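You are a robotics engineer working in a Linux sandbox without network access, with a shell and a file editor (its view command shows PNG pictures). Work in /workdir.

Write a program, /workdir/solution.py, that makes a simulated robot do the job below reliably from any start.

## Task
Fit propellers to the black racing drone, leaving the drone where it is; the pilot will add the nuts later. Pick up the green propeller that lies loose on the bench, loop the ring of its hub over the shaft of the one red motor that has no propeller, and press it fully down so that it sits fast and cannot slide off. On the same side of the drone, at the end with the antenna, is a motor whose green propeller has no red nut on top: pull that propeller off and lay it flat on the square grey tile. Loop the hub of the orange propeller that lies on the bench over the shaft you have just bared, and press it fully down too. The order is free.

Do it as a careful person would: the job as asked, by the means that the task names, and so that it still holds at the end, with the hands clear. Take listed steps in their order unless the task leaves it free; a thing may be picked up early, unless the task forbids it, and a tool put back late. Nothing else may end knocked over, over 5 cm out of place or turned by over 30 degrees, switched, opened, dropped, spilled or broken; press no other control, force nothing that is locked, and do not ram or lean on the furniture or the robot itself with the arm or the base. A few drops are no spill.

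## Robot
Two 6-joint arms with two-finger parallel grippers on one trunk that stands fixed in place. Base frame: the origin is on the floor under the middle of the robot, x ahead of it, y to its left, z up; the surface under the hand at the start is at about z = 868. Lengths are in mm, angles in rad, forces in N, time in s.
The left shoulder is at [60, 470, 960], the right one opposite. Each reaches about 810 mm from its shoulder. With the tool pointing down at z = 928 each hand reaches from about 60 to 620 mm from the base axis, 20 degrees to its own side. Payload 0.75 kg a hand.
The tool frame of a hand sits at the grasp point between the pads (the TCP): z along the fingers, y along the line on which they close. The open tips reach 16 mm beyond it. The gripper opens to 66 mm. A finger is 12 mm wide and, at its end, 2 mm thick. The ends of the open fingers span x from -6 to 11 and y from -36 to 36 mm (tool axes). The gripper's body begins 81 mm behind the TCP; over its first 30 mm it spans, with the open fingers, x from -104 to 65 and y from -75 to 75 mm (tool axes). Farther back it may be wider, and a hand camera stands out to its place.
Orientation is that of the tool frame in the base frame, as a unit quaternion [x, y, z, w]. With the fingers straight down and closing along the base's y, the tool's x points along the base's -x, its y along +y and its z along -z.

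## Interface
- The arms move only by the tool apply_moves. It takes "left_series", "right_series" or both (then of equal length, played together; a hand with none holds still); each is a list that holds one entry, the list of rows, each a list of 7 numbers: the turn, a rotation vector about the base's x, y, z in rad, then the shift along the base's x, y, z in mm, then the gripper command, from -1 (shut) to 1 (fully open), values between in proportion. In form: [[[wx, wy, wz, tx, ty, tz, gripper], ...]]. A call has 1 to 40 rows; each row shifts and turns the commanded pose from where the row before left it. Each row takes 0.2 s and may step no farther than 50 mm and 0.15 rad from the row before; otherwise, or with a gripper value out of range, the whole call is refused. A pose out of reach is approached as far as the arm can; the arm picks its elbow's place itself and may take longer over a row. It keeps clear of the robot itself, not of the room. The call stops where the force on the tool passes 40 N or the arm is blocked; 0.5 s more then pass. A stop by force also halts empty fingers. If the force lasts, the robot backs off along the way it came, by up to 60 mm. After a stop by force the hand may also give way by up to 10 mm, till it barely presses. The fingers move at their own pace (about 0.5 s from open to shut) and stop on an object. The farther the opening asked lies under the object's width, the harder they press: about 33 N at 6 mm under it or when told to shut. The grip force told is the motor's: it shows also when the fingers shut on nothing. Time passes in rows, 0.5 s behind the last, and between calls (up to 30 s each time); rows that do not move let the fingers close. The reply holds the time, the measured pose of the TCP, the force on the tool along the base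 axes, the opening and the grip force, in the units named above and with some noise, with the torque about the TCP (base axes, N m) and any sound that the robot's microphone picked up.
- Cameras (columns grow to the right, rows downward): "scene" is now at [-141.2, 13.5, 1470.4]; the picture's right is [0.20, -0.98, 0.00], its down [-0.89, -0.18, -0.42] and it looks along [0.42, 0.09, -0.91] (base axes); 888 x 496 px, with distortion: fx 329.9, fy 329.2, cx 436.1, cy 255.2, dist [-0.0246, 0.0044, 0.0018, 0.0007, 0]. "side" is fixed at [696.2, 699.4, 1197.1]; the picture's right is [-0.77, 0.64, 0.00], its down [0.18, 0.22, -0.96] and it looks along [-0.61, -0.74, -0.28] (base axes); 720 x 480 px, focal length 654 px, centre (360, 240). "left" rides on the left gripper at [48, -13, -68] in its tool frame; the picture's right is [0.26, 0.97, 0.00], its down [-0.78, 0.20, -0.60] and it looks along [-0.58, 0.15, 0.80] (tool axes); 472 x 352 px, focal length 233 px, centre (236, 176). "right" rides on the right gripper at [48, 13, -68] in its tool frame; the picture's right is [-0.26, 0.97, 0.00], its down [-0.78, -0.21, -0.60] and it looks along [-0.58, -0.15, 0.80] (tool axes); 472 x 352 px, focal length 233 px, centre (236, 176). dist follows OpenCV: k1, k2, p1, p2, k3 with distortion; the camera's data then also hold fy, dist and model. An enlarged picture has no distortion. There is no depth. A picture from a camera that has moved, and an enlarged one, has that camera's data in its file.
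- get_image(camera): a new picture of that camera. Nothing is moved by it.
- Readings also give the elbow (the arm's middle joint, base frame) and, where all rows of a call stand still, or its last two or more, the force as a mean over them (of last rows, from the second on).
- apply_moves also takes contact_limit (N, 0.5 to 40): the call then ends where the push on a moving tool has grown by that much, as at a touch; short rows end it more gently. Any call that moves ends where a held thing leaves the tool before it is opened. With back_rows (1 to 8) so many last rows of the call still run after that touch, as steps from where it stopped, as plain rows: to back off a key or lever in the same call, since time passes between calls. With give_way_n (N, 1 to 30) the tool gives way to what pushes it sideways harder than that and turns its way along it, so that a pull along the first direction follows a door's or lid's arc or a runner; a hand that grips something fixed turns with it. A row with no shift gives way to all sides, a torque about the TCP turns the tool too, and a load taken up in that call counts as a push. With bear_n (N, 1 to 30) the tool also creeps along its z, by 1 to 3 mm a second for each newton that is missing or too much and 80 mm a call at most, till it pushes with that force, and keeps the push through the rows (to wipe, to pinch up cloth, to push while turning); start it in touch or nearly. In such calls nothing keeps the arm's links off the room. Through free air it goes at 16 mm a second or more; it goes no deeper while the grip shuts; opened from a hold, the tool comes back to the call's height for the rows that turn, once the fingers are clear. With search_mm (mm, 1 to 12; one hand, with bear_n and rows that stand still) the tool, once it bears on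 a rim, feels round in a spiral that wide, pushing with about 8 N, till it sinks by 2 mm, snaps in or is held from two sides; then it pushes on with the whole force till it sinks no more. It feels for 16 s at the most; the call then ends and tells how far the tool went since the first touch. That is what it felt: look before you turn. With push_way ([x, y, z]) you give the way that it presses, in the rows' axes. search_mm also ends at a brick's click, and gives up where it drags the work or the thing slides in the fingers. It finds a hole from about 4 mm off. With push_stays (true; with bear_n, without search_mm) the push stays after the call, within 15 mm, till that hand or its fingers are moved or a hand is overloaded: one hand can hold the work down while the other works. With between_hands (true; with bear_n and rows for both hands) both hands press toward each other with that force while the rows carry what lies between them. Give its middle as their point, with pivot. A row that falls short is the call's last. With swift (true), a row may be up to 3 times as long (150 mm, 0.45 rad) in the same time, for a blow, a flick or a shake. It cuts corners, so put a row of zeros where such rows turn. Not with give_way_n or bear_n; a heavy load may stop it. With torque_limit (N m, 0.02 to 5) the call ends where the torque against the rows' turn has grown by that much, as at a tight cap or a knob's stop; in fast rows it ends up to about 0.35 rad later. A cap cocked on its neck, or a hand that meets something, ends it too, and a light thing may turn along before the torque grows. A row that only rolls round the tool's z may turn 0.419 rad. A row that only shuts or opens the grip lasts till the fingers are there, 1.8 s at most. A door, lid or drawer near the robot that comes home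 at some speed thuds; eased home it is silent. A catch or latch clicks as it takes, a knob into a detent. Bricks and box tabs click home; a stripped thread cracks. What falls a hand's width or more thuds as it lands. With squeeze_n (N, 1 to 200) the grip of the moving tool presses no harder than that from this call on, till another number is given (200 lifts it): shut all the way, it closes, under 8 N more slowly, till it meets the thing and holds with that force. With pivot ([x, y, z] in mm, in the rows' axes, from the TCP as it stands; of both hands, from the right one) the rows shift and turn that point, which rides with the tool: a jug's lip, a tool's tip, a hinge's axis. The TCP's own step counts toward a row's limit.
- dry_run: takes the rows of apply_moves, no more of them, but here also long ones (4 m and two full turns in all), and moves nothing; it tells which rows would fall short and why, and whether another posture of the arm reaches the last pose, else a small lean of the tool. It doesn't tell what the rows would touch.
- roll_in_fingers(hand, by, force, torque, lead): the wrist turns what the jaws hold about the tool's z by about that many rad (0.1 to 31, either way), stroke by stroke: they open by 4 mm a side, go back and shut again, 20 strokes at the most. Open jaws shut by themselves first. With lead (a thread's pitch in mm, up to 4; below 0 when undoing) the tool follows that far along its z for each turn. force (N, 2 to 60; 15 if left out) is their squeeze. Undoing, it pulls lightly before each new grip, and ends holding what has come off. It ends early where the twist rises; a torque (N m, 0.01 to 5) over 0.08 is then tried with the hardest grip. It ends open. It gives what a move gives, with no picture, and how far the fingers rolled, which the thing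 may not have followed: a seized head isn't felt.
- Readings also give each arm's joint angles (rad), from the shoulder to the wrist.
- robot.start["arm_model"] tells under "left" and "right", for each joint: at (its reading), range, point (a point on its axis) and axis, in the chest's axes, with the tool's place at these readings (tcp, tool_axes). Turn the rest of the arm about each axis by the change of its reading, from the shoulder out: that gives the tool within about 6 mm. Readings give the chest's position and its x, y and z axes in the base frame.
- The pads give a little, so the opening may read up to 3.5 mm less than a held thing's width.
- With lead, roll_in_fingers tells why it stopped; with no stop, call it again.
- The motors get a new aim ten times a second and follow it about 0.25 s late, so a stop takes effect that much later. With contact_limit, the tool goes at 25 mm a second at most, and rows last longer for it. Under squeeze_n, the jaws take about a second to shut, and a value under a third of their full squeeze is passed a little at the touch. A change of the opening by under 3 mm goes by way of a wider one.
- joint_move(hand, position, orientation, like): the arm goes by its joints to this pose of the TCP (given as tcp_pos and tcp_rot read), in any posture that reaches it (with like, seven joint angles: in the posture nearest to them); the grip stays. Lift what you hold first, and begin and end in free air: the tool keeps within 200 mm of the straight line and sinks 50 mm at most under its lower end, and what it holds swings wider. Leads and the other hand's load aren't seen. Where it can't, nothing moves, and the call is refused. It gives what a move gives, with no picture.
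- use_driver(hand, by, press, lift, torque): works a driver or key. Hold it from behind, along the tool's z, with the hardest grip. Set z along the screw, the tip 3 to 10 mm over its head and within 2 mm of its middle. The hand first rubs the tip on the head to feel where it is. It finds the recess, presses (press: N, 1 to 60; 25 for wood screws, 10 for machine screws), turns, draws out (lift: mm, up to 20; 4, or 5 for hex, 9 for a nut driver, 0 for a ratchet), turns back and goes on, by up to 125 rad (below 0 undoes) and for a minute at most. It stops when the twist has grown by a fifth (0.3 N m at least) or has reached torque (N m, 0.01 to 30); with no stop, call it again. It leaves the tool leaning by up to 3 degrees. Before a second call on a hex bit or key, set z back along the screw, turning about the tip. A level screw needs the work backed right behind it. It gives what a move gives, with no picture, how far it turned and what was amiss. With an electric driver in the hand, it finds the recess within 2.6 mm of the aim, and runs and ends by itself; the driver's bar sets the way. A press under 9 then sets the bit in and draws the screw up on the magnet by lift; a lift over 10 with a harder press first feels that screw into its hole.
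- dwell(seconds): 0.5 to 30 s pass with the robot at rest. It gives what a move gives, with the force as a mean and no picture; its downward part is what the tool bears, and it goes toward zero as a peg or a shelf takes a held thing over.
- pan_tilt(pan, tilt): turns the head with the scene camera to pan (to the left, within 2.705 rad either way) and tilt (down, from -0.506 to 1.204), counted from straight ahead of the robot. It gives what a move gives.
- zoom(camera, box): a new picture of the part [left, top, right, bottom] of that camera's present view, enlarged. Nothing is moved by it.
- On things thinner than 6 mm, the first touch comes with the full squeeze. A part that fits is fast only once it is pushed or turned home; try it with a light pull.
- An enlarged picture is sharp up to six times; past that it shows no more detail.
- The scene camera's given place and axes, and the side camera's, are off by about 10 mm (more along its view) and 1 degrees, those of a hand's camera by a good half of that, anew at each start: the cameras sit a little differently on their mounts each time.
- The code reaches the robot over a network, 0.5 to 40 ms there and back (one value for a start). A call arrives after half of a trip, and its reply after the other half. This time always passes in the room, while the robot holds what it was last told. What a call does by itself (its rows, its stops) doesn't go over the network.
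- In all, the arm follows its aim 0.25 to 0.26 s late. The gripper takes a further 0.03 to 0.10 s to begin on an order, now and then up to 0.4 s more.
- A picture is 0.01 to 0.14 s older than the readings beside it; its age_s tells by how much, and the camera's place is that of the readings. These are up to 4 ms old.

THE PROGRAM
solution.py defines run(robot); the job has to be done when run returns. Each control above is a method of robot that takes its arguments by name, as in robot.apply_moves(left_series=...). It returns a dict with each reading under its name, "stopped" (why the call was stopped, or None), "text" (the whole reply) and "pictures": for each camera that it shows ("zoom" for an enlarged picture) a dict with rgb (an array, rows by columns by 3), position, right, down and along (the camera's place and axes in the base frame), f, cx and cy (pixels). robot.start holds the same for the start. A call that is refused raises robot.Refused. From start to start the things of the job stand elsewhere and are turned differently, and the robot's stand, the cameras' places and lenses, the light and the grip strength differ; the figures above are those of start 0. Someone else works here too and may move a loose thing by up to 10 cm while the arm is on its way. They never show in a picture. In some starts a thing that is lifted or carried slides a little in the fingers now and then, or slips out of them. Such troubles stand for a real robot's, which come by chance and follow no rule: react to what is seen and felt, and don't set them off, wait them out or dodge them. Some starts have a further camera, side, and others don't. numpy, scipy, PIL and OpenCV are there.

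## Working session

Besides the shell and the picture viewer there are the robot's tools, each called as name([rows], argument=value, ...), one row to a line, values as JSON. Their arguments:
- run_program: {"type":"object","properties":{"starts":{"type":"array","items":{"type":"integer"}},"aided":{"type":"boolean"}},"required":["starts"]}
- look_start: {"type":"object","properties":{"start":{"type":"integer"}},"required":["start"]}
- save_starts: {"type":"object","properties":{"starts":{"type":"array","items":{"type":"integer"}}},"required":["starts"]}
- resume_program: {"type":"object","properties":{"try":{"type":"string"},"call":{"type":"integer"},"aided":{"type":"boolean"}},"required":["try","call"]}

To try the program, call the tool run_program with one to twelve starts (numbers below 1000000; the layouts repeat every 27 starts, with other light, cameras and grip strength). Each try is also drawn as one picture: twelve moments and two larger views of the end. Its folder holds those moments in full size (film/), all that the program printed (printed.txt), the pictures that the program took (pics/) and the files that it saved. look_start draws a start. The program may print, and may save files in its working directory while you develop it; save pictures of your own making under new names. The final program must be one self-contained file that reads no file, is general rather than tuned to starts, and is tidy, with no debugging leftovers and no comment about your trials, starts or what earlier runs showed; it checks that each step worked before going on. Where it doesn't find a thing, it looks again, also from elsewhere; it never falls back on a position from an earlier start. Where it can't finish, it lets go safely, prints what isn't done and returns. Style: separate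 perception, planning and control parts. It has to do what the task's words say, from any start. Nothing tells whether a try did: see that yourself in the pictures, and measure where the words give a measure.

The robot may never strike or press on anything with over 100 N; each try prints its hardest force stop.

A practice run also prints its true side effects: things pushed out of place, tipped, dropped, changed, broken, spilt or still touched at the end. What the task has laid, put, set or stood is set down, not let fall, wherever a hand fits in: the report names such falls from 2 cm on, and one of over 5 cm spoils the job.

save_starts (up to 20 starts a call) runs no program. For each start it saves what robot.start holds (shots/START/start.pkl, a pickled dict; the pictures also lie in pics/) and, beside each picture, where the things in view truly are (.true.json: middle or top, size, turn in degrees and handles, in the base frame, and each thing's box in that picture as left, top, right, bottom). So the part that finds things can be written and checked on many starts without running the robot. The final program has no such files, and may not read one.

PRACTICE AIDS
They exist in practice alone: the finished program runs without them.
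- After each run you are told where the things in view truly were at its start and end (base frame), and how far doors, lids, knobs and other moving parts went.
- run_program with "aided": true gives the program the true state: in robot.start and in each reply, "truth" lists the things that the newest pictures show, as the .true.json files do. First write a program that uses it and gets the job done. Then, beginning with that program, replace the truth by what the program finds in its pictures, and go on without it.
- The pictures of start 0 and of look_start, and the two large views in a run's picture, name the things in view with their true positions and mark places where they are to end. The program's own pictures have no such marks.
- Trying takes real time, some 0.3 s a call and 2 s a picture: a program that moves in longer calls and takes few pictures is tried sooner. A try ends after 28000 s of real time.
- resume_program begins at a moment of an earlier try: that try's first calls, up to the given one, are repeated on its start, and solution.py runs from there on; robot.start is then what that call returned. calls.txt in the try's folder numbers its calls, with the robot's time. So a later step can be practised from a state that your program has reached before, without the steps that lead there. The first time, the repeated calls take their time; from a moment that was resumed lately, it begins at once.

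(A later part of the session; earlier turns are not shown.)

run_program(starts=[5,6,7,8,9,10,11,12], aided=true)

```text
start 5: the program ran to its end; ended at 19 s after 18 calls; force stops 0; side effects: none; picture: runs/022_start5/film.png
truly, at the start (base frame, mm): front left motor middle [233.0, 139.0, 889.0], turned to -0.0 degrees (shut 0.0, open 360.0); rear left propeller middle [360.0, 25.0, 901.0], turned -90.0 degrees; fireproof tile middle [349.0, 425.0, 871.0], turned -90.0 degrees; rear left motor middle [348.0, 20.0, 889.0], turned to -0.0 degrees (shut 0.0, open 360.0); front right propeller nut middle [407.0, 294.0, 905.0], turned -85.0 degrees; front right propeller middle [400.0, 305.0, 899.0], turned -85.0 degrees; front right motor middle [395.0, 289.0, 890.0], turned to -0.0 degrees (shut 0.0, open 360.0); racing drone middle [371.0, 149.0, 887.0], turned -135.0 degrees; front left propeller middle [355.0, -122.0, 873.0], turned -30.0 degrees; drone antenna middle [454.0, 90.0, 940.0], turned -135.0 degrees; rear right propeller nut middle [498.0, 162.0, 908.0], turned -90.0 degrees; rear right propeller middle [497.0, 147.0, 901.0], turned -90.0 degrees; rear right motor middle [498.0, 162.0, 889.0], turned to -0.0 degrees (shut 0.0, open 360.0); drone battery socket middle [446.0, 61.0, 889.0], turned to -0.0 degrees (shut 0.0, open 25.0); anticlockwise spare propeller middle [389.0, -235.0, 873.0], turned -90.0 degrees; tape wad middle [535.0, 201.0, 871.0], turned -90.0 degrees
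truly, at the end (base frame, mm): front left motor middle [233.0, 139.0, 889.0], turned to -0.0 degrees (shut 0.0, open 360.0); rear left propeller middle [360.0, 25.0, 901.0], turned -90.0 degrees; fireproof tile middle [349.0, 425.0, 871.0], turned -90.0 degrees; rear left motor middle [348.0, 20.0, 889.0], turned to -0.0 degrees (shut 0.0, open 360.0); front left propeller middle [355.0, -122.0, 873.0], turned -30.0 degrees; front right propeller nut middle [407.0, 294.0, 905.0], turned -85.0 degrees; front right propeller middle [400.0, 305.0, 899.0], turned -85.0 degrees; anticlockwise spare propeller middle [389.0, -235.0, 873.0], turned -90.0 degrees; front right motor middle [395.0, 289.0, 890.0], turned to -0.0 degrees (shut 0.0, open 360.0); pencil middle [470.0, 510.0, 872.0], turned -30.0 degrees; plywood strip middle [502.0, -84.0, 877.0], turned -117.0 degrees; drone battery socket middle [446.0, 61.0, 889.0], turned to -0.0 degrees (shut 0.0, open 25.0); tape measure middle [554.0, -146.0, 881.0], turned -114.0 degrees; drone antenna middle [454.0, 90.0, 940.0], turned -135.0 degrees; masking tape roll middle [605.0, -78.0, 884.0], turned -90.0 degrees; racing drone middle [371.0, 149.0, 887.0], turned -135.0 degrees
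truly, parts that move: front left motor turns from 0 (shut) to 360 (open) degrees: -0 at the start, -0 to -0 on the way, -0 at the end; rear left motor turns from 0 (shut) to 360 (open) degrees: -0 at the start, -0 to -0 on the way, -0 at the end; front right motor turns from 0 (shut) to 360 (open) degrees: -0 at the start, -0 to -0 on the way, -0 at the end; rear right motor turns from 0 (shut) to 360 (open) degrees: -0 at the start, -0 to -0 on the way, -0 at the end; drone battery socket turns from 0 (shut) to 25 (open) degrees: -0 at the start, -0 to -0 on the way, -0 at the end; kitchen scale tare button slides from 0 (shut) to 2 (open) mm: -0 at the start, -0 to -0 on the way, -0 at the end

start 6: the program ran to its end; ended at 19 s after 18 calls; force stops 0; side effects: none; picture: runs/022_start6/film.png
truly, at the start (base frame, mm): front left motor middle [283.0, 89.0, 889.0], turned to -0.0 degrees (shut 0.0, open 360.0); rear left propeller middle [410.0, -25.0, 901.0], turned -90.0 degrees; fireproof tile middle [399.0, 375.0, 871.0], turned -90.0 degrees; rear left motor middle [398.0, -30.0, 889.0], turned to -0.0 degrees (shut 0.0, open 360.0); racing drone middle [421.0, 99.0, 887.0], turned -135.0 degrees; front right propeller nut middle [457.0, 244.0, 905.0], turned -85.0 degrees; front right propeller middle [450.0, 255.0, 899.0], turned -85.0 degrees; front right motor middle [445.0, 239.0, 890.0], turned to -0.0 degrees (shut 0.0, open 360.0); front left propeller middle [405.0, -172.0, 873.0], turned -30.0 degrees; drone antenna middle [504.0, 41.0, 940.0], turned -135.0 degrees; anticlockwise spare propeller middle [439.0, -285.0, 873.0], turned -90.0 degrees; rear right propeller nut middle [548.0, 112.0, 908.0], turned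 -90.0 degrees; rear right propeller middle [547.0, 98.0, 901.0], turned -90.0 degrees; rear right motor middle [548.0, 112.0, 889.0], turned to -0.0 degrees (shut 0.0, open 360.0); drone battery socket middle [496.0, 11.0, 889.0], turned to -0.0 degrees (shut 0.0, open 25.0); plywood strip middle [552.0, -133.0, 877.0], turned -117.0 degrees
truly, at the end (base frame, mm): front left motor middle [283.0, 89.0, 889.0], turned to -0.0 degrees (shut 0.0, open 360.0); rear left propeller middle [410.0, -25.0, 901.0], turned -90.0 degrees; fireproof tile middle [399.0, 375.0, 871.0], turned -90.0 degrees; rear left motor middle [398.0, -30.0, 889.0], turned to -0.0 degrees (shut 0.0, open 360.0); front left propeller middle [405.0, -172.0, 873.0], turned -30.0 degrees; front right propeller nut middle [457.0, 244.0, 905.0], turned -85.0 degrees; front right propeller middle [450.0, 255.0, 899.0], turned -85.0 degrees; front right motor middle [445.0, 239.0, 890.0], turned to -0.0 degrees (shut 0.0, open 360.0); anticlockwise spare propeller middle [439.0, -285.0, 873.0], turned -90.0 degrees; pencil middle [520.0, 460.0, 872.0], turned -30.0 degrees; plywood strip middle [552.0, -133.0, 877.0], turned -117.0 degrees; drone battery socket middle [496.0, 11.0, 889.0], turned to -0.0 degrees (shut 0.0, open 25.0); tape measure middle [604.0, -196.0, 881.0], turned -114.0 degrees; drone antenna middle [504.0, 41.0, 940.0], turned -135.0 degrees; masking tape roll middle [655.0, -128.0, 884.0], turned -90.0 degrees; racing drone middle [421.0, 99.0, 887.0], turned -135.0 degrees
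truly, parts that move: front left motor turns from 0 (shut) to 360 (open) degrees: -0 at the start, -0 to -0 on the way, -0 at the end; rear left motor turns from 0 (shut) to 360 (open) degrees: -0 at the start, -0 to -0 on the way, -0 at the end; front right motor turns from 0 (shut) to 360 (open) degrees: -0 at the start, -0 to -0 on the way, -0 at the end; rear right motor turns from 0 (shut) to 360 (open) degrees: -0 at the start, -0 to -0 on the way, -0 at the end; drone battery socket turns from 0 (shut) to 25 (open) degrees: -0 at the start, -0 to -0 on the way, -0 at the end; kitchen scale tare button slides from 0 (shut) to 2 (open) mm: -0 at the start, -0 to -0 on the way, -0 at the end

start 7: the program ran to its end; ended at 19 s after 18 calls; force stops 0; side effects: none; picture: runs/022_start7/film.png
truly, at the start (base frame, mm): front left motor middle [233.0, 89.0, 889.0], turned to -0.0 degrees (shut 0.0, open 360.0); rear left propeller middle [360.0, -25.0, 901.0], turned -90.0 degrees; fireproof tile middle [349.0, 375.0, 871.0], turned -90.0 degrees; rear left motor middle [348.0, -30.0, 889.0], turned to -0.0 degrees (shut 0.0, open 360.0); front left propeller middle [355.0, -172.0, 873.0], turned -30.0 degrees; racing drone middle [371.0, 99.0, 887.0], turned -135.0 degrees; drone antenna middle [454.0, 41.0, 940.0], turned -135.0 degrees; drone battery socket middle [446.0, 11.0, 889.0], turned to -0.0 degrees (shut 0.0, open 25.0); front right propeller nut middle [407.0, 244.0, 905.0], turned -85.0 degrees; front right propeller middle [400.0, 255.0, 899.0], turned -85.0 degrees; front right motor middle [395.0, 239.0, 890.0], turned to -0.0 degrees (shut 0.0, open 360.0); rear right propeller nut middle [498.0, 112.0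, 908.0], turned -90.0 degrees; anticlockwise spare propeller middle [389.0, -285.0, 873.0], turned -90.0 degrees; rear right propeller middle [497.0, 98.0, 901.0], turned -90.0 degrees; plywood strip middle [502.0, -133.0, 877.0], turned -117.0 degrees; rear right motor middle [498.0, 112.0, 889.0], turned to -0.0 degrees (shut 0.0, open 360.0)
truly, at the end (base frame, mm): front left motor middle [233.0, 89.0, 889.0], turned to -0.0 degrees (shut 0.0, open 360.0); rear left propeller middle [360.0, -25.0, 901.0], turned -90.0 degrees; fireproof tile middle [349.0, 375.0, 871.0], turned -90.0 degrees; rear left motor middle [348.0, -30.0, 889.0], turned to -0.0 degrees (shut 0.0, open 360.0); front left propeller middle [355.0, -172.0, 873.0], turned -30.0 degrees; front right propeller nut middle [407.0, 244.0, 905.0], turned -85.0 degrees; front right propeller middle [400.0, 255.0, 899.0], turned -85.0 degrees; front right motor middle [395.0, 239.0, 890.0], turned to -0.0 degrees (shut 0.0, open 360.0); anticlockwise spare propeller middle [389.0, -285.0, 873.0], turned -90.0 degrees; pencil middle [470.0, 460.0, 872.0], turned -30.0 degrees; plywood strip middle [502.0, -133.0, 877.0], turned -117.0 degrees; drone battery socket middle [446.0, 11.0, 889.0], turned to -0.0 degrees (shut 0.0, open 25.0); drone antenna middle [454.0, 41.0, 940.0], turned -135.0 degrees; tape measure middle [554.0, -196.0, 881.0], turned -114.0 degrees; masking tape roll middle [605.0, -128.0, 884.0], turned -90.0 degrees; racing drone middle [371.0, 99.0, 887.0], turned -135.0 degrees
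truly, parts that move: front left motor turns from 0 (shut) to 360 (open) degrees: -0 at the start, -0 to -0 on the way, -0 at the end; rear left motor turns from 0 (shut) to 360 (open) degrees: -0 at the start, -0 to -0 on the way, -0 at the end; drone battery socket turns from 0 (shut) to 25 (open) degrees: -0 at the start, -0 to -0 on the way, -0 at the end; front right motor turns from 0 (shut) to 360 (open) degrees: -0 at the start, -0 to -0 on the way, -0 at the end; rear right motor turns from 0 (shut) to 360 (open) degrees: -0 at the start, -0 to -0 on the way, -0 at the end; kitchen scale tare button slides from 0 (shut) to 2 (open) mm: -0 at the start, -0 to -0 on the way, -0 at the end

start 8: the program ran to its end; ended at 19 s after 18 calls; force stops 0; side effects: none; picture: runs/022_start8/film.png
truly, at the start (base frame, mm): front left motor middle [183.0, 89.0, 889.0], turned to -0.0 degrees (shut 0.0, open 360.0); rear left propeller middle [310.0, -25.0, 901.0], turned -90.0 degrees; fireproof tile middle [299.0, 375.0, 871.0], turned -90.0 degrees; rear left motor middle [298.0, -30.0, 889.0], turned to -0.0 degrees (shut 0.0, open 360.0); front left propeller middle [305.0, -172.0, 873.0], turned -30.0 degrees; drone antenna middle [404.0, 40.0, 940.0], turned -135.0 degrees; front right propeller nut middle [357.0, 244.0, 905.0], turned -85.0 degrees; front right propeller middle [350.0, 255.0, 899.0], turned -85.0 degrees; front right motor middle [345.0, 239.0, 890.0], turned to -0.0 degrees (shut 0.0, open 360.0); drone battery socket middle [396.0, 11.0, 889.0], turned to -0.0 degrees (shut 0.0, open 25.0); racing drone middle [321.0, 99.0, 887.0], turned -135.0 degrees; rear right propeller nut middle [448.0, 112.0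, 908.0], turned -90.0 degrees; rear right propeller middle [447.0, 97.0, 901.0], turned -90.0 degrees; plywood strip middle [452.0, -134.0, 877.0], turned -117.0 degrees; rear right motor middle [448.0, 112.0, 889.0], turned to -0.0 degrees (shut 0.0, open 360.0); anticlockwise spare propeller middle [339.0, -285.0, 873.0], turned -90.0 degrees
truly, at the end (base frame, mm): front left motor middle [183.0, 89.0, 889.0], turned to -0.0 degrees (shut 0.0, open 360.0); rear left propeller middle [310.0, -25.0, 901.0], turned -90.0 degrees; fireproof tile middle [299.0, 375.0, 871.0], turned -90.0 degrees; rear left motor middle [298.0, -30.0, 889.0], turned to -0.0 degrees (shut 0.0, open 360.0); front left propeller middle [305.0, -172.0, 873.0], turned -30.0 degrees; anticlockwise spare propeller middle [339.0, -285.0, 873.0], turned -90.0 degrees; front right propeller nut middle [357.0, 244.0, 905.0], turned -85.0 degrees; front right propeller middle [350.0, 255.0, 899.0], turned -85.0 degrees; front right motor middle [345.0, 239.0, 890.0], turned to -0.0 degrees (shut 0.0, open 360.0); pencil middle [420.0, 460.0, 872.0], turned -30.0 degrees; plywood strip middle [452.0, -134.0, 877.0], turned -117.0 degrees; drone battery socket middle [396.0, 11.0, 889.0], turned to -0.0 degrees (shut 0.0, open 25.0); tape measure middle [504.0, -196.0, 881.0], turned -114.0 degrees; drone antenna middle [404.0, 40.0, 940.0], turned -135.0 degrees; masking tape roll middle [555.0, -128.0, 884.0], turned -90.0 degrees; racing drone middle [321.0, 99.0, 887.0], turned -135.0 degrees
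truly, parts that move: front left motor turns from 0 (shut) to 360 (open) degrees: -0 at the start, -0 to -0 on the way, -0 at the end; rear left motor turns from 0 (shut) to 360 (open) degrees: -0 at the start, -0 to -0 on the way, -0 at the end; front right motor turns from 0 (shut) to 360 (open) degrees: -0 at the start, -0 to -0 on the way, -0 at the end; drone battery socket turns from 0 (shut) to 25 (open) degrees: -0 at the start, -0 to -0 on the way, -0 at the end; rear right motor turns from 0 (shut) to 360 (open) degrees: -0 at the start, -0 to -0 on the way, -0 at the end; tape measure hook slides from 0 (shut) to 50 (open) mm: -0 at the start, -0 to -0 on the way, -0 at the end; kitchen scale tare button slides from 0 (shut) to 2 (open) mm: -0 at the start, -0 to -0 on the way, -0 at the end

start 9: the program ran to its end; ended at 19 s after 18 calls; force stops 0; side effects: none; picture: runs/022_start9/film.png
truly, at the start (base frame, mm): front left motor middle [233.0, 139.0, 889.0], turned to -0.0 degrees (shut 0.0, open 360.0); rear left propeller middle [360.0, 25.0, 901.0], turned -90.0 degrees; fireproof tile middle [349.0, 425.0, 871.0], turned -90.0 degrees; rear left motor middle [348.0, 20.0, 889.0], turned to -0.0 degrees (shut 0.0, open 360.0); front left propeller middle [355.0, -122.0, 873.0], turned -30.0 degrees; drone antenna middle [454.0, 91.0, 940.0], turned -135.0 degrees; racing drone middle [371.0, 149.0, 887.0], turned -135.0 degrees; front right propeller nut middle [407.0, 294.0, 905.0], turned -85.0 degrees; front right propeller middle [400.0, 305.0, 899.0], turned -85.0 degrees; front right motor middle [395.0, 289.0, 890.0], turned to -0.0 degrees (shut 0.0, open 360.0); drone battery socket middle [446.0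, 61.0, 889.0], turned to -0.0 degrees (shut 0.0, open 25.0); rear right propeller nut middle [498.0, 162.0, 908.0], turned -90.0 degrees; rear right propeller middle [497.0, 148.0, 901.0], turned -90.0 degrees; rear right motor middle [498.0, 162.0, 889.0], turned to -0.0 degrees (shut 0.0, open 360.0); anticlockwise spare propeller middle [389.0, -235.0, 873.0], turned -90.0 degrees; plywood strip middle [502.0, -83.0, 877.0], turned -117.0 degrees
truly, at the end (base frame, mm): front left motor middle [233.0, 139.0, 889.0], turned to -0.0 degrees (shut 0.0, open 360.0); rear left propeller middle [360.0, 25.0, 901.0], turned -90.0 degrees; fireproof tile middle [349.0, 425.0, 871.0], turned -90.0 degrees; rear left motor middle [348.0, 20.0, 889.0], turned to -0.0 degrees (shut 0.0, open 360.0); front left propeller middle [355.0, -122.0, 873.0], turned -30.0 degrees; front right propeller nut middle [407.0, 294.0, 905.0], turned -85.0 degrees; front right propeller middle [400.0, 305.0, 899.0], turned -85.0 degrees; front right motor middle [395.0, 289.0, 890.0], turned to -0.0 degrees (shut 0.0, open 360.0); anticlockwise spare propeller middle [389.0, -235.0, 873.0], turned -90.0 degrees; pencil middle [470.0, 510.0, 872.0], turned -30.0 degrees; plywood strip middle [502.0, -83.0, 877.0], turned -117.0 degrees; drone battery socket middle [446.0, 61.0, 889.0], turned to -0.0 degrees (shut 0.0, open 25.0); tape measure middle [554.0, -146.0, 881.0], turned -114.0 degrees; drone antenna middle [454.0, 91.0, 940.0], turned -135.0 degrees; masking tape roll middle [605.0, -78.0, 884.0], turned -90.0 degrees; racing drone middle [371.0, 149.0, 887.0], turned -135.0 degrees
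truly, parts that move: front left motor turns from 0 (shut) to 360 (open) degrees: -0 at the start, -0 to -0 on the way, -0 at the end; rear left motor turns from 0 (shut) to 360 (open) degrees: -0 at the start, -0 to -0 on the way, -0 at the end; front right motor turns from 0 (shut) to 360 (open) degrees: -0 at the start, -0 to -0 on the way, -0 at the end; drone battery socket turns from 0 (shut) to 25 (open) degrees: -0 at the start, -0 to -0 on the way, -0 at the end; rear right motor turns from 0 (shut) to 360 (open) degrees: -0 at the start, -0 to -0 on the way, -0 at the end; kitchen scale tare button slides from 0 (shut) to 2 (open) mm: -0 at the start, -0 to -0 on the way, -0 at the end

start 10: the program ran to its end; ended at 19 s after 18 calls; force stops 0; side effects: none; picture: runs/022_start10/film.png
truly, at the start (base frame, mm): front left motor middle [283.0, 89.0, 889.0], turned to -0.0 degrees (shut 0.0, open 360.0); rear left propeller middle [410.0, -25.0, 901.0], turned -90.0 degrees; fireproof tile middle [399.0, 375.0, 871.0], turned -90.0 degrees; rear left motor middle [398.0, -30.0, 889.0], turned to -0.0 degrees (shut 0.0, open 360.0); front left propeller middle [405.0, -172.0, 873.0], turned -30.0 degrees; racing drone middle [421.0, 99.0, 887.0], turned -135.0 degrees; drone antenna middle [504.0, 40.0, 940.0], turned -135.0 degrees; anticlockwise spare propeller middle [439.0, -285.0, 873.0], turned -90.0 degrees; drone battery socket middle [496.0, 11.0, 889.0], turned to -0.0 degrees (shut 0.0, open 25.0); plywood strip middle [552.0, -134.0, 877.0], turned -117.0 degrees; front right propeller nut middle [457.0, 244.0, 905.0], turned -85.0 degrees; front right propeller middle [450.0, 255.0, 899.0], turned -85.0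 degrees; front right motor middle [445.0, 239.0, 890.0], turned to -0.0 degrees (shut 0.0, open 360.0); rear right propeller nut middle [548.0, 112.0, 908.0], turned -90.0 degrees; rear right propeller middle [547.0, 97.0, 901.0], turned -90.0 degrees; tape measure middle [604.0, -196.0, 881.0], turned -114.0 degrees
truly, at the end (base frame, mm): front left motor middle [283.0, 89.0, 889.0], turned to -0.0 degrees (shut 0.0, open 360.0); rear left propeller middle [410.0, -25.0, 901.0], turned -90.0 degrees; fireproof tile middle [399.0, 375.0, 871.0], turned -90.0 degrees; rear left motor middle [398.0, -30.0, 889.0], turned to -0.0 degrees (shut 0.0, open 360.0); front left propeller middle [405.0, -172.0, 873.0], turned -30.0 degrees; front right propeller nut middle [457.0, 244.0, 905.0], turned -85.0 degrees; front right propeller middle [450.0, 255.0, 899.0], turned -85.0 degrees; front right motor middle [445.0, 239.0, 890.0], turned to -0.0 degrees (shut 0.0, open 360.0); anticlockwise spare propeller middle [439.0, -285.0, 873.0], turned -90.0 degrees; plywood strip middle [552.0, -134.0, 877.0], turned -117.0 degrees; drone battery socket middle [496.0, 11.0, 889.0], turned to -0.0 degrees (shut 0.0, open 25.0); tape measure middle [604.0, -196.0, 881.0], turned -114.0 degrees; drone antenna middle [504.0, 40.0, 940.0], turned -135.0 degrees; masking tape roll middle [655.0, -128.0, 884.0], turned -90.0 degrees; racing drone middle [421.0, 99.0, 887.0], turned -135.0 degrees; sanding sponge middle [629.0, 215.0, 881.0]
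truly, parts that move: front left motor turns from 0 (shut) to 360 (open) degrees: -0 at the start, -0 to -0 on the way, -0 at the end; rear left motor turns from 0 (shut) to 360 (open) degrees: -0 at the start, -0 to -0 on the way, -0 at the end; drone battery socket turns from 0 (shut) to 25 (open) degrees: -0 at the start, -0 to -0 on the way, -0 at the end; front right motor turns from 0 (shut) to 360 (open) degrees: -0 at the start, -0 to -0 on the way, -0 at the end; rear right motor turns from 0 (shut) to 360 (open) degrees: -0 at the start, -0 to -0 on the way, -0 at the end; kitchen scale tare button slides from 0 (shut) to 2 (open) mm: -0 at the start, -0 to -0 on the way, -0 at the end

start 11: the program crashed; ended at 5 s after 9 calls; force stops 0; side effects: none; picture: runs/022_start11/film.png
truly, at the start (base frame, mm): front left motor middle [233.0, 89.0, 889.0], turned to -0.0 degrees (shut 0.0, open 360.0); rear left propeller middle [360.0, -25.0, 901.0], turned -90.0 degrees; fireproof tile middle [349.0, 375.0, 871.0], turned -90.0 degrees; rear left motor middle [348.0, -30.0, 889.0], turned to -0.0 degrees (shut 0.0, open 360.0); front left propeller middle [355.0, -172.0, 873.0], turned -30.0 degrees; drone antenna middle [454.0, 41.0, 940.0], turned -135.0 degrees; racing drone middle [371.0, 99.0, 887.0], turned -135.0 degrees; drone battery socket middle [446.0, 11.0, 889.0], turned to -0.0 degrees (shut 0.0, open 25.0); anticlockwise spare propeller middle [389.0, -285.0, 873.0], turned -90.0 degrees; plywood strip middle [502.0, -133.0, 877.0], turned -117.0 degrees; front right propeller nut middle [407.0, 244.0, 905.0], turned -85.0 degrees; front right propeller middle [400.0, 255.0, 899.0], turned -85.0 degrees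; front right motor middle [395.0, 239.0, 890.0], turned to -0.0 degrees (shut 0.0, open 360.0); tape measure middle [554.0, -196.0, 881.0], turned -114.0 degrees; rear right propeller nut middle [498.0, 112.0, 908.0], turned -90.0 degrees; rear right propeller middle [497.0, 98.0, 901.0], turned -90.0 degrees
truly, at the end (base frame, mm): front left motor middle [233.0, 89.0, 889.0], turned to -0.0 degrees (shut 0.0, open 360.0); rear left propeller middle [360.0, -25.0, 901.0], turned -90.0 degrees; fireproof tile middle [349.0, 375.0, 871.0], turned -90.0 degrees; rear left motor middle [348.0, -30.0, 889.0], turned to -0.0 degrees (shut 0.0, open 360.0); front right propeller nut middle [407.0, 244.0, 905.0], turned -85.0 degrees; front right propeller middle [400.0, 255.0, 899.0], turned -85.0 degrees; front right motor middle [395.0, 239.0, 890.0], turned to -0.0 degrees (shut 0.0, open 360.0); anticlockwise spare propeller middle [389.0, -285.0, 873.0], turned -90.0 degrees; front left propeller middle [355.0, -172.0, 873.0], turned -30.0 degrees; racing drone middle [371.0, 99.0, 887.0], turned -135.0 degrees; pencil middle [470.0, 460.0, 872.0], turned -30.0 degrees; rear right propeller nut middle [498.0, 112.0, 908.0], turned -90.0 degrees; rear right propeller middle [497.0, 98.0, 901.0], turned -90.0 degrees; drone antenna middle [454.0, 41.0, 940.0], turned -135.0 degrees; plywood strip middle [502.0, -133.0, 877.0], turned -117.0 degrees; tape measure middle [554.0, -196.0, 881.0], turned -114.0 degrees
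truly, parts that move: front left motor turns from 0 (shut) to 360 (open) degrees: -0 at the start, -0 to -0 on the way, -0 at the end; rear left motor turns from 0 (shut) to 360 (open) degrees: -0 at the start, -0 to -0 on the way, -0 at the end; drone battery socket turns from 0 (shut) to 25 (open) degrees: -0 at the start, -0 to -0 on the way, -0 at the end; front right motor turns from 0 (shut) to 360 (open) degrees: -0 at the start, -0 to -0 on the way, -0 at the end
Traceback (most recent call last):
  File "solution.py", line 439, in run
    try: job(Rig(robot))
         ~~~^^^^^^^^^^^^
  File "solution.py", line 527, in job
    for n,t in (('front left motor',6),('rear left motor',6),('rear right motor',6),('front left propeller',6),('anticlockwise spare propeller',6)): keep(n,rig.zoom('scene',c,c.project(T[n]),t))
                                                                                                                                                                                         ~^^^
KeyError: 'rear right motor'

start 12: the program ran to its end; ended at 20 s after 18 calls; force stops 0; side effects: none; picture: runs/022_start12/film.png
truly, at the start (base frame, mm): front left motor middle [183.0, 89.0, 889.0], turned to -0.0 degrees (shut 0.0, open 360.0); rear left propeller middle [310.0, -25.0, 901.0], turned -90.0 degrees; fireproof tile middle [299.0, 375.0, 871.0], turned -90.0 degrees; rear left motor middle [298.0, -30.0, 889.0], turned to -0.0 degrees (shut 0.0, open 360.0); drone antenna middle [404.0, 41.0, 940.0], turned -135.0 degrees; racing drone middle [321.0, 99.0, 887.0], turned -135.0 degrees; front right propeller nut middle [357.0, 244.0, 905.0], turned -85.0 degrees; front right propeller middle [350.0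, 255.0, 899.0], turned -85.0 degrees; rear right propeller nut middle [448.0, 112.0, 908.0], turned -90.0 degrees; front left propeller middle [305.0, -172.0, 873.0], turned -30.0 degrees; rear right propeller middle [447.0, 98.0, 901.0], turned -90.0 degrees; front right motor middle [345.0, 239.0, 890.0], turned to -0.0 degrees (shut 0.0, open 360.0); rear right motor middle [448.0, 112.0, 889.0], turned to -0.0 degrees (shut 0.0, open 360.0); drone battery socket middle [396.0, 11.0, 889.0], turned to -0.0 degrees (shut 0.0, open 25.0); plywood strip middle [452.0, -133.0, 877.0], turned -117.0 degrees; anticlockwise spare propeller middle [339.0, -285.0, 873.0], turned -90.0 degrees
truly, at the end (base frame, mm): front left motor middle [183.0, 89.0, 889.0], turned to -0.0 degrees (shut 0.0, open 360.0); rear left propeller middle [310.0, -25.0, 901.0], turned -90.0 degrees; fireproof tile middle [299.0, 375.0, 871.0], turned -90.0 degrees; rear left motor middle [298.0, -30.0, 889.0], turned to -0.0 degrees (shut 0.0, open 360.0); front left propeller middle [305.0, -172.0, 873.0], turned -30.0 degrees; front right propeller nut middle [357.0, 244.0, 905.0], turned -85.0 degrees; anticlockwise spare propeller middle [339.0, -285.0, 873.0], turned -90.0 degrees; front right propeller middle [350.0, 255.0, 899.0], turned -85.0 degrees; front right motor middle [345.0, 239.0, 890.0], turned to -0.0 degrees (shut 0.0, open 360.0); pencil middle [420.0, 460.0, 872.0], turned -30.0 degrees; plywood strip middle [452.0, -133.0, 877.0], turned -117.0 degrees; drone battery socket middle [396.0, 11.0, 889.0], turned to -0.0 degrees (shut 0.0, open 25.0); tape measure middle [504.0, -196.0, 881.0], turned -114.0 degrees; drone antenna middle [404.0, 41.0, 940.0], turned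 -135.0 degrees; masking tape roll middle [555.0, -128.0, 884.0], turned -90.0 degrees; racing drone middle [321.0, 99.0, 887.0], turned -135.0 degrees
truly, parts that move: front left motor turns from 0 (shut) to 360 (open) degrees: -0 at the start, -0 to -0 on the way, -0 at the end; rear left motor turns from 0 (shut) to 360 (open) degrees: -0 at the start, -0 to -0 on the way, -0 at the end; front right motor turns from 0 (shut) to 360 (open) degrees: -0 at the start, -0 to -0 on the way, -0 at the end; rear right motor turns from 0 (shut) to 360 (open) degrees: -0 at the start, -0 to -0 on the way, -0 at the end; drone battery socket turns from 0 (shut) to 25 (open) degrees: -0 at the start, -0 to -0 on the way, -0 at the end; tape measure hook slides from 0 (shut) to 50 (open) mm: -0 at the start, -0 to -0 on the way, -0 at the end; kitchen scale tare button slides from 0 (shut) to 2 (open) mm: -0 at the start, -0 to -0 on the way, -0 at the end
```

```bash
cd /workdir; ls; ls src fin runs; wc -l src/* fin/*; cat fin/p1_geom.py
```

```text
__pycache__
an1.py
an2.py
an3.py
an4.py
dat.py
dv.py
fin
kin.py
lay.py
lib0.py
mont.py
pics
plot.py
runs
shots
solution.py
src
start0
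t1.py
t2.py
t3.py
t4.py
t5.py
t6.py
t7.py
t8.py
tmp.py
v
fin:
p1_geom.py

runs:
003_start0
004_start0
005_start0
006_start1
007_start1
008_start2
009_start3
010_start0
011_start0
012_start0
013_start4
014_start4
015_start4
016_start0
017_start0
018_start0
018_start1
019_start0
019_start1
020_start0
021_start0
022_start10
022_start11
022_start12
022_start5
022_start6
022_start7
022_start8
022_start9

src:
a_geom.py
col2.py
collect.py
com.py
ctl0.py
dev1.py
exp1.py
exp2.py
exp3.py
exp4.py
exp5.py
exp6.py
exp7.py
fit0.py
fit1.py
  130 src/a_geom.py
   15 src/col2.py
   40 src/collect.py
   20 src/com.py
  106 src/ctl0.py
  209 src/dev1.py
   41 src/exp1.py
   22 src/exp2.py
   10 src/exp3.py
   41 src/exp4.py
   18 src/exp5.py
   50 src/exp6.py
   11 src/exp7.py
  156 src/fit0.py
  156 src/fit1.py
  159 fin/p1_geom.py
 1184 total
"""Fits two propellers to a racing drone and lays the one taken off on the tile.

Lengths are in mm, angles in rad, forces in N.
"""
import re
from dataclasses import dataclass, replace

import cv2
import numpy as np
from scipy import ndimage, optimize
from scipy.spatial.transform import Rotation

# ======================================================================
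# Geometry
# ======================================================================

UP = np.array([0.0, 0.0, 1.0])


class Trouble(Exception):
    """A step did not work out."""


def unit(v):
    return v / np.linalg.norm(v, axis=-1, keepdims=True)


def heading(angle):
    """The level unit vector(s) at this angle from the base's x."""
    return np.stack([np.cos(angle), np.sin(angle), np.zeros_like(angle, float)], -1)


def bearing(v):
    return np.arctan2(v[1], v[0])


def wrap(angle, period=2 * np.pi):
    return (angle + period / 2) % period - period / 2


def turn(rotvec):
    return Rotation.from_rotvec(rotvec).as_matrix()


def rotvec_of(matrix):
    return Rotation.from_matrix(matrix).as_rotvec()


def turn_between(a, b):
    """The smallest rotation that takes the unit vector a to b."""
    axis = np.cross(a, b)
    return turn(axis / np.sinc(np.arctan2(np.linalg.norm(axis), a @ b) / np.pi))


def angle_between(a, b):
    return np.arctan2(np.linalg.norm(np.cross(a, b)), a @ b)


def tool_axes(yaw, lean=0.0):
    """Fingers down, the hand camera on the side `yaw`, the wrist leant to that side by `lean`."""
    side = heading(yaw)
    x = side * np.cos(lean) - UP * np.sin(lean)
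    z = -UP * np.cos(lean) - side * np.sin(lean)
    return np.column_stack([x, np.cross(z, x), z])


@dataclass
class Pose:
    place: np.ndarray
    axes: np.ndarray
    quality: float = 0.0

    @property
    def axis(self):
        return self.axes[:, 2]

    def at(self, local):
        return self.place + np.asarray(local, float) @ self.axes.T

    def local(self, points):
        return (points - self.place) @ self.axes

    def carry(self, pose):
        """A pose given in this frame, in the base frame."""
        return replace(pose, place=self.at(pose.place), axes=self.axes @ pose.axes)

    def relate(self, pose):
        """A pose given in the base frame, in this frame."""
        return replace(pose, place=self.local(pose.place), axes=self.axes.T @ pose.axes)


@dataclass
class View:
    """A pinhole camera, with the picture that it took if there is one."""
    position: np.ndarray
    axes: np.ndarray        # columns: right, down, along
    f: float
    centre: np.ndarray
    size: np.ndarray
    rgb: np.ndarray = None

    @classmethod
    def of(cls, picture):
        axes = np.column_stack([picture[k] for k in ("right", "down", "along")])
        rgb = np.asarray(picture["rgb"], np.float32)
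        return cls(np.array(picture["position"], float), Rotation.from_matrix(axes).as_matrix(),
                   picture["f"], np.array([picture["cx"], picture["cy"]]),
                   np.array(rgb.shape[1::-1]), rgb)

    def project(self, points):
        local = (points - self.position) @ self.axes
        return self.centre + self.f * local[..., :2] / np.maximum(local[..., 2:], 1.0)

    def ray(self, pixels):
        flat = (np.asarray(pixels) - self.centre) / self.f
        return np.concatenate([flat, np.ones_like(flat[..., :1])], -1) @ self.axes.T

    def on_level(self, pixels, z):
        ray = self.ray(pixels)
        return self.position + ray * (z - self.position[2]) / ray[..., 2:]

    def scale(self, point):
        """Pixels per mm at this point."""
        return self.f / ((point - self.position) @ self.axes[:, 2])

    def shows(self, pixels, margin=0.0):
        return np.all((pixels >= margin) & (pixels <= self.size - margin), -1)


class Chain:
    """The kinematics of one arm."""

    def __init__(self, model, chest, chest_axes):
        self.used = [i for i, (low, high) in enumerate(model["range"]) if high > low]
        axes = np.array(chest_axes, float)
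        self.zero = np.array(model["at"])[self.used]
        self.limits = np.array(model["range"])[self.used]
        self.points = np.array(model["point"])[self.used] @ axes + chest
        self.axes = unit(np.array(model["axis"])[self.used] @ axes)
        self.tcp = np.array(model["tcp"]) @ axes + chest
        self.tool = Rotation.from_matrix((np.array(model["tool_axes"]) @ axes).T).as_matrix()
        self.shoulder, elbow, wrist = self.points[[1, 2, 4]]
        self.span = np.linalg.norm(elbow - self.shoulder) + np.linalg.norm(wrist - elbow)
        self.hand_length = np.linalg.norm(self.tcp - wrist)

    def forward(self, q):
        """The TCP, the tool's axes and the Jacobian at these joint angles."""
        rot, shift, axes, points = np.eye(3), np.zeros(3), [], []
        for axis, point, angle in zip(self.axes, self.points, q - self.zero):
            axes.append(rot @ axis)
            points.append(rot @ point + shift)
            step = turn(axis * angle)
            shift = shift + rot @ (point - step @ point)
            rot = rot @ step
        tcp, axes = rot @ self.tcp + shift, np.array(axes)
        return tcp, rot @ self.tool, np.vstack([np.cross(axes, tcp - points).T, axes.T])

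    def spare_reach(self, tcp, axes):
        return self.span - np.linalg.norm(tcp - self.hand_length * axes[:, 2] - self.shoulder)
```

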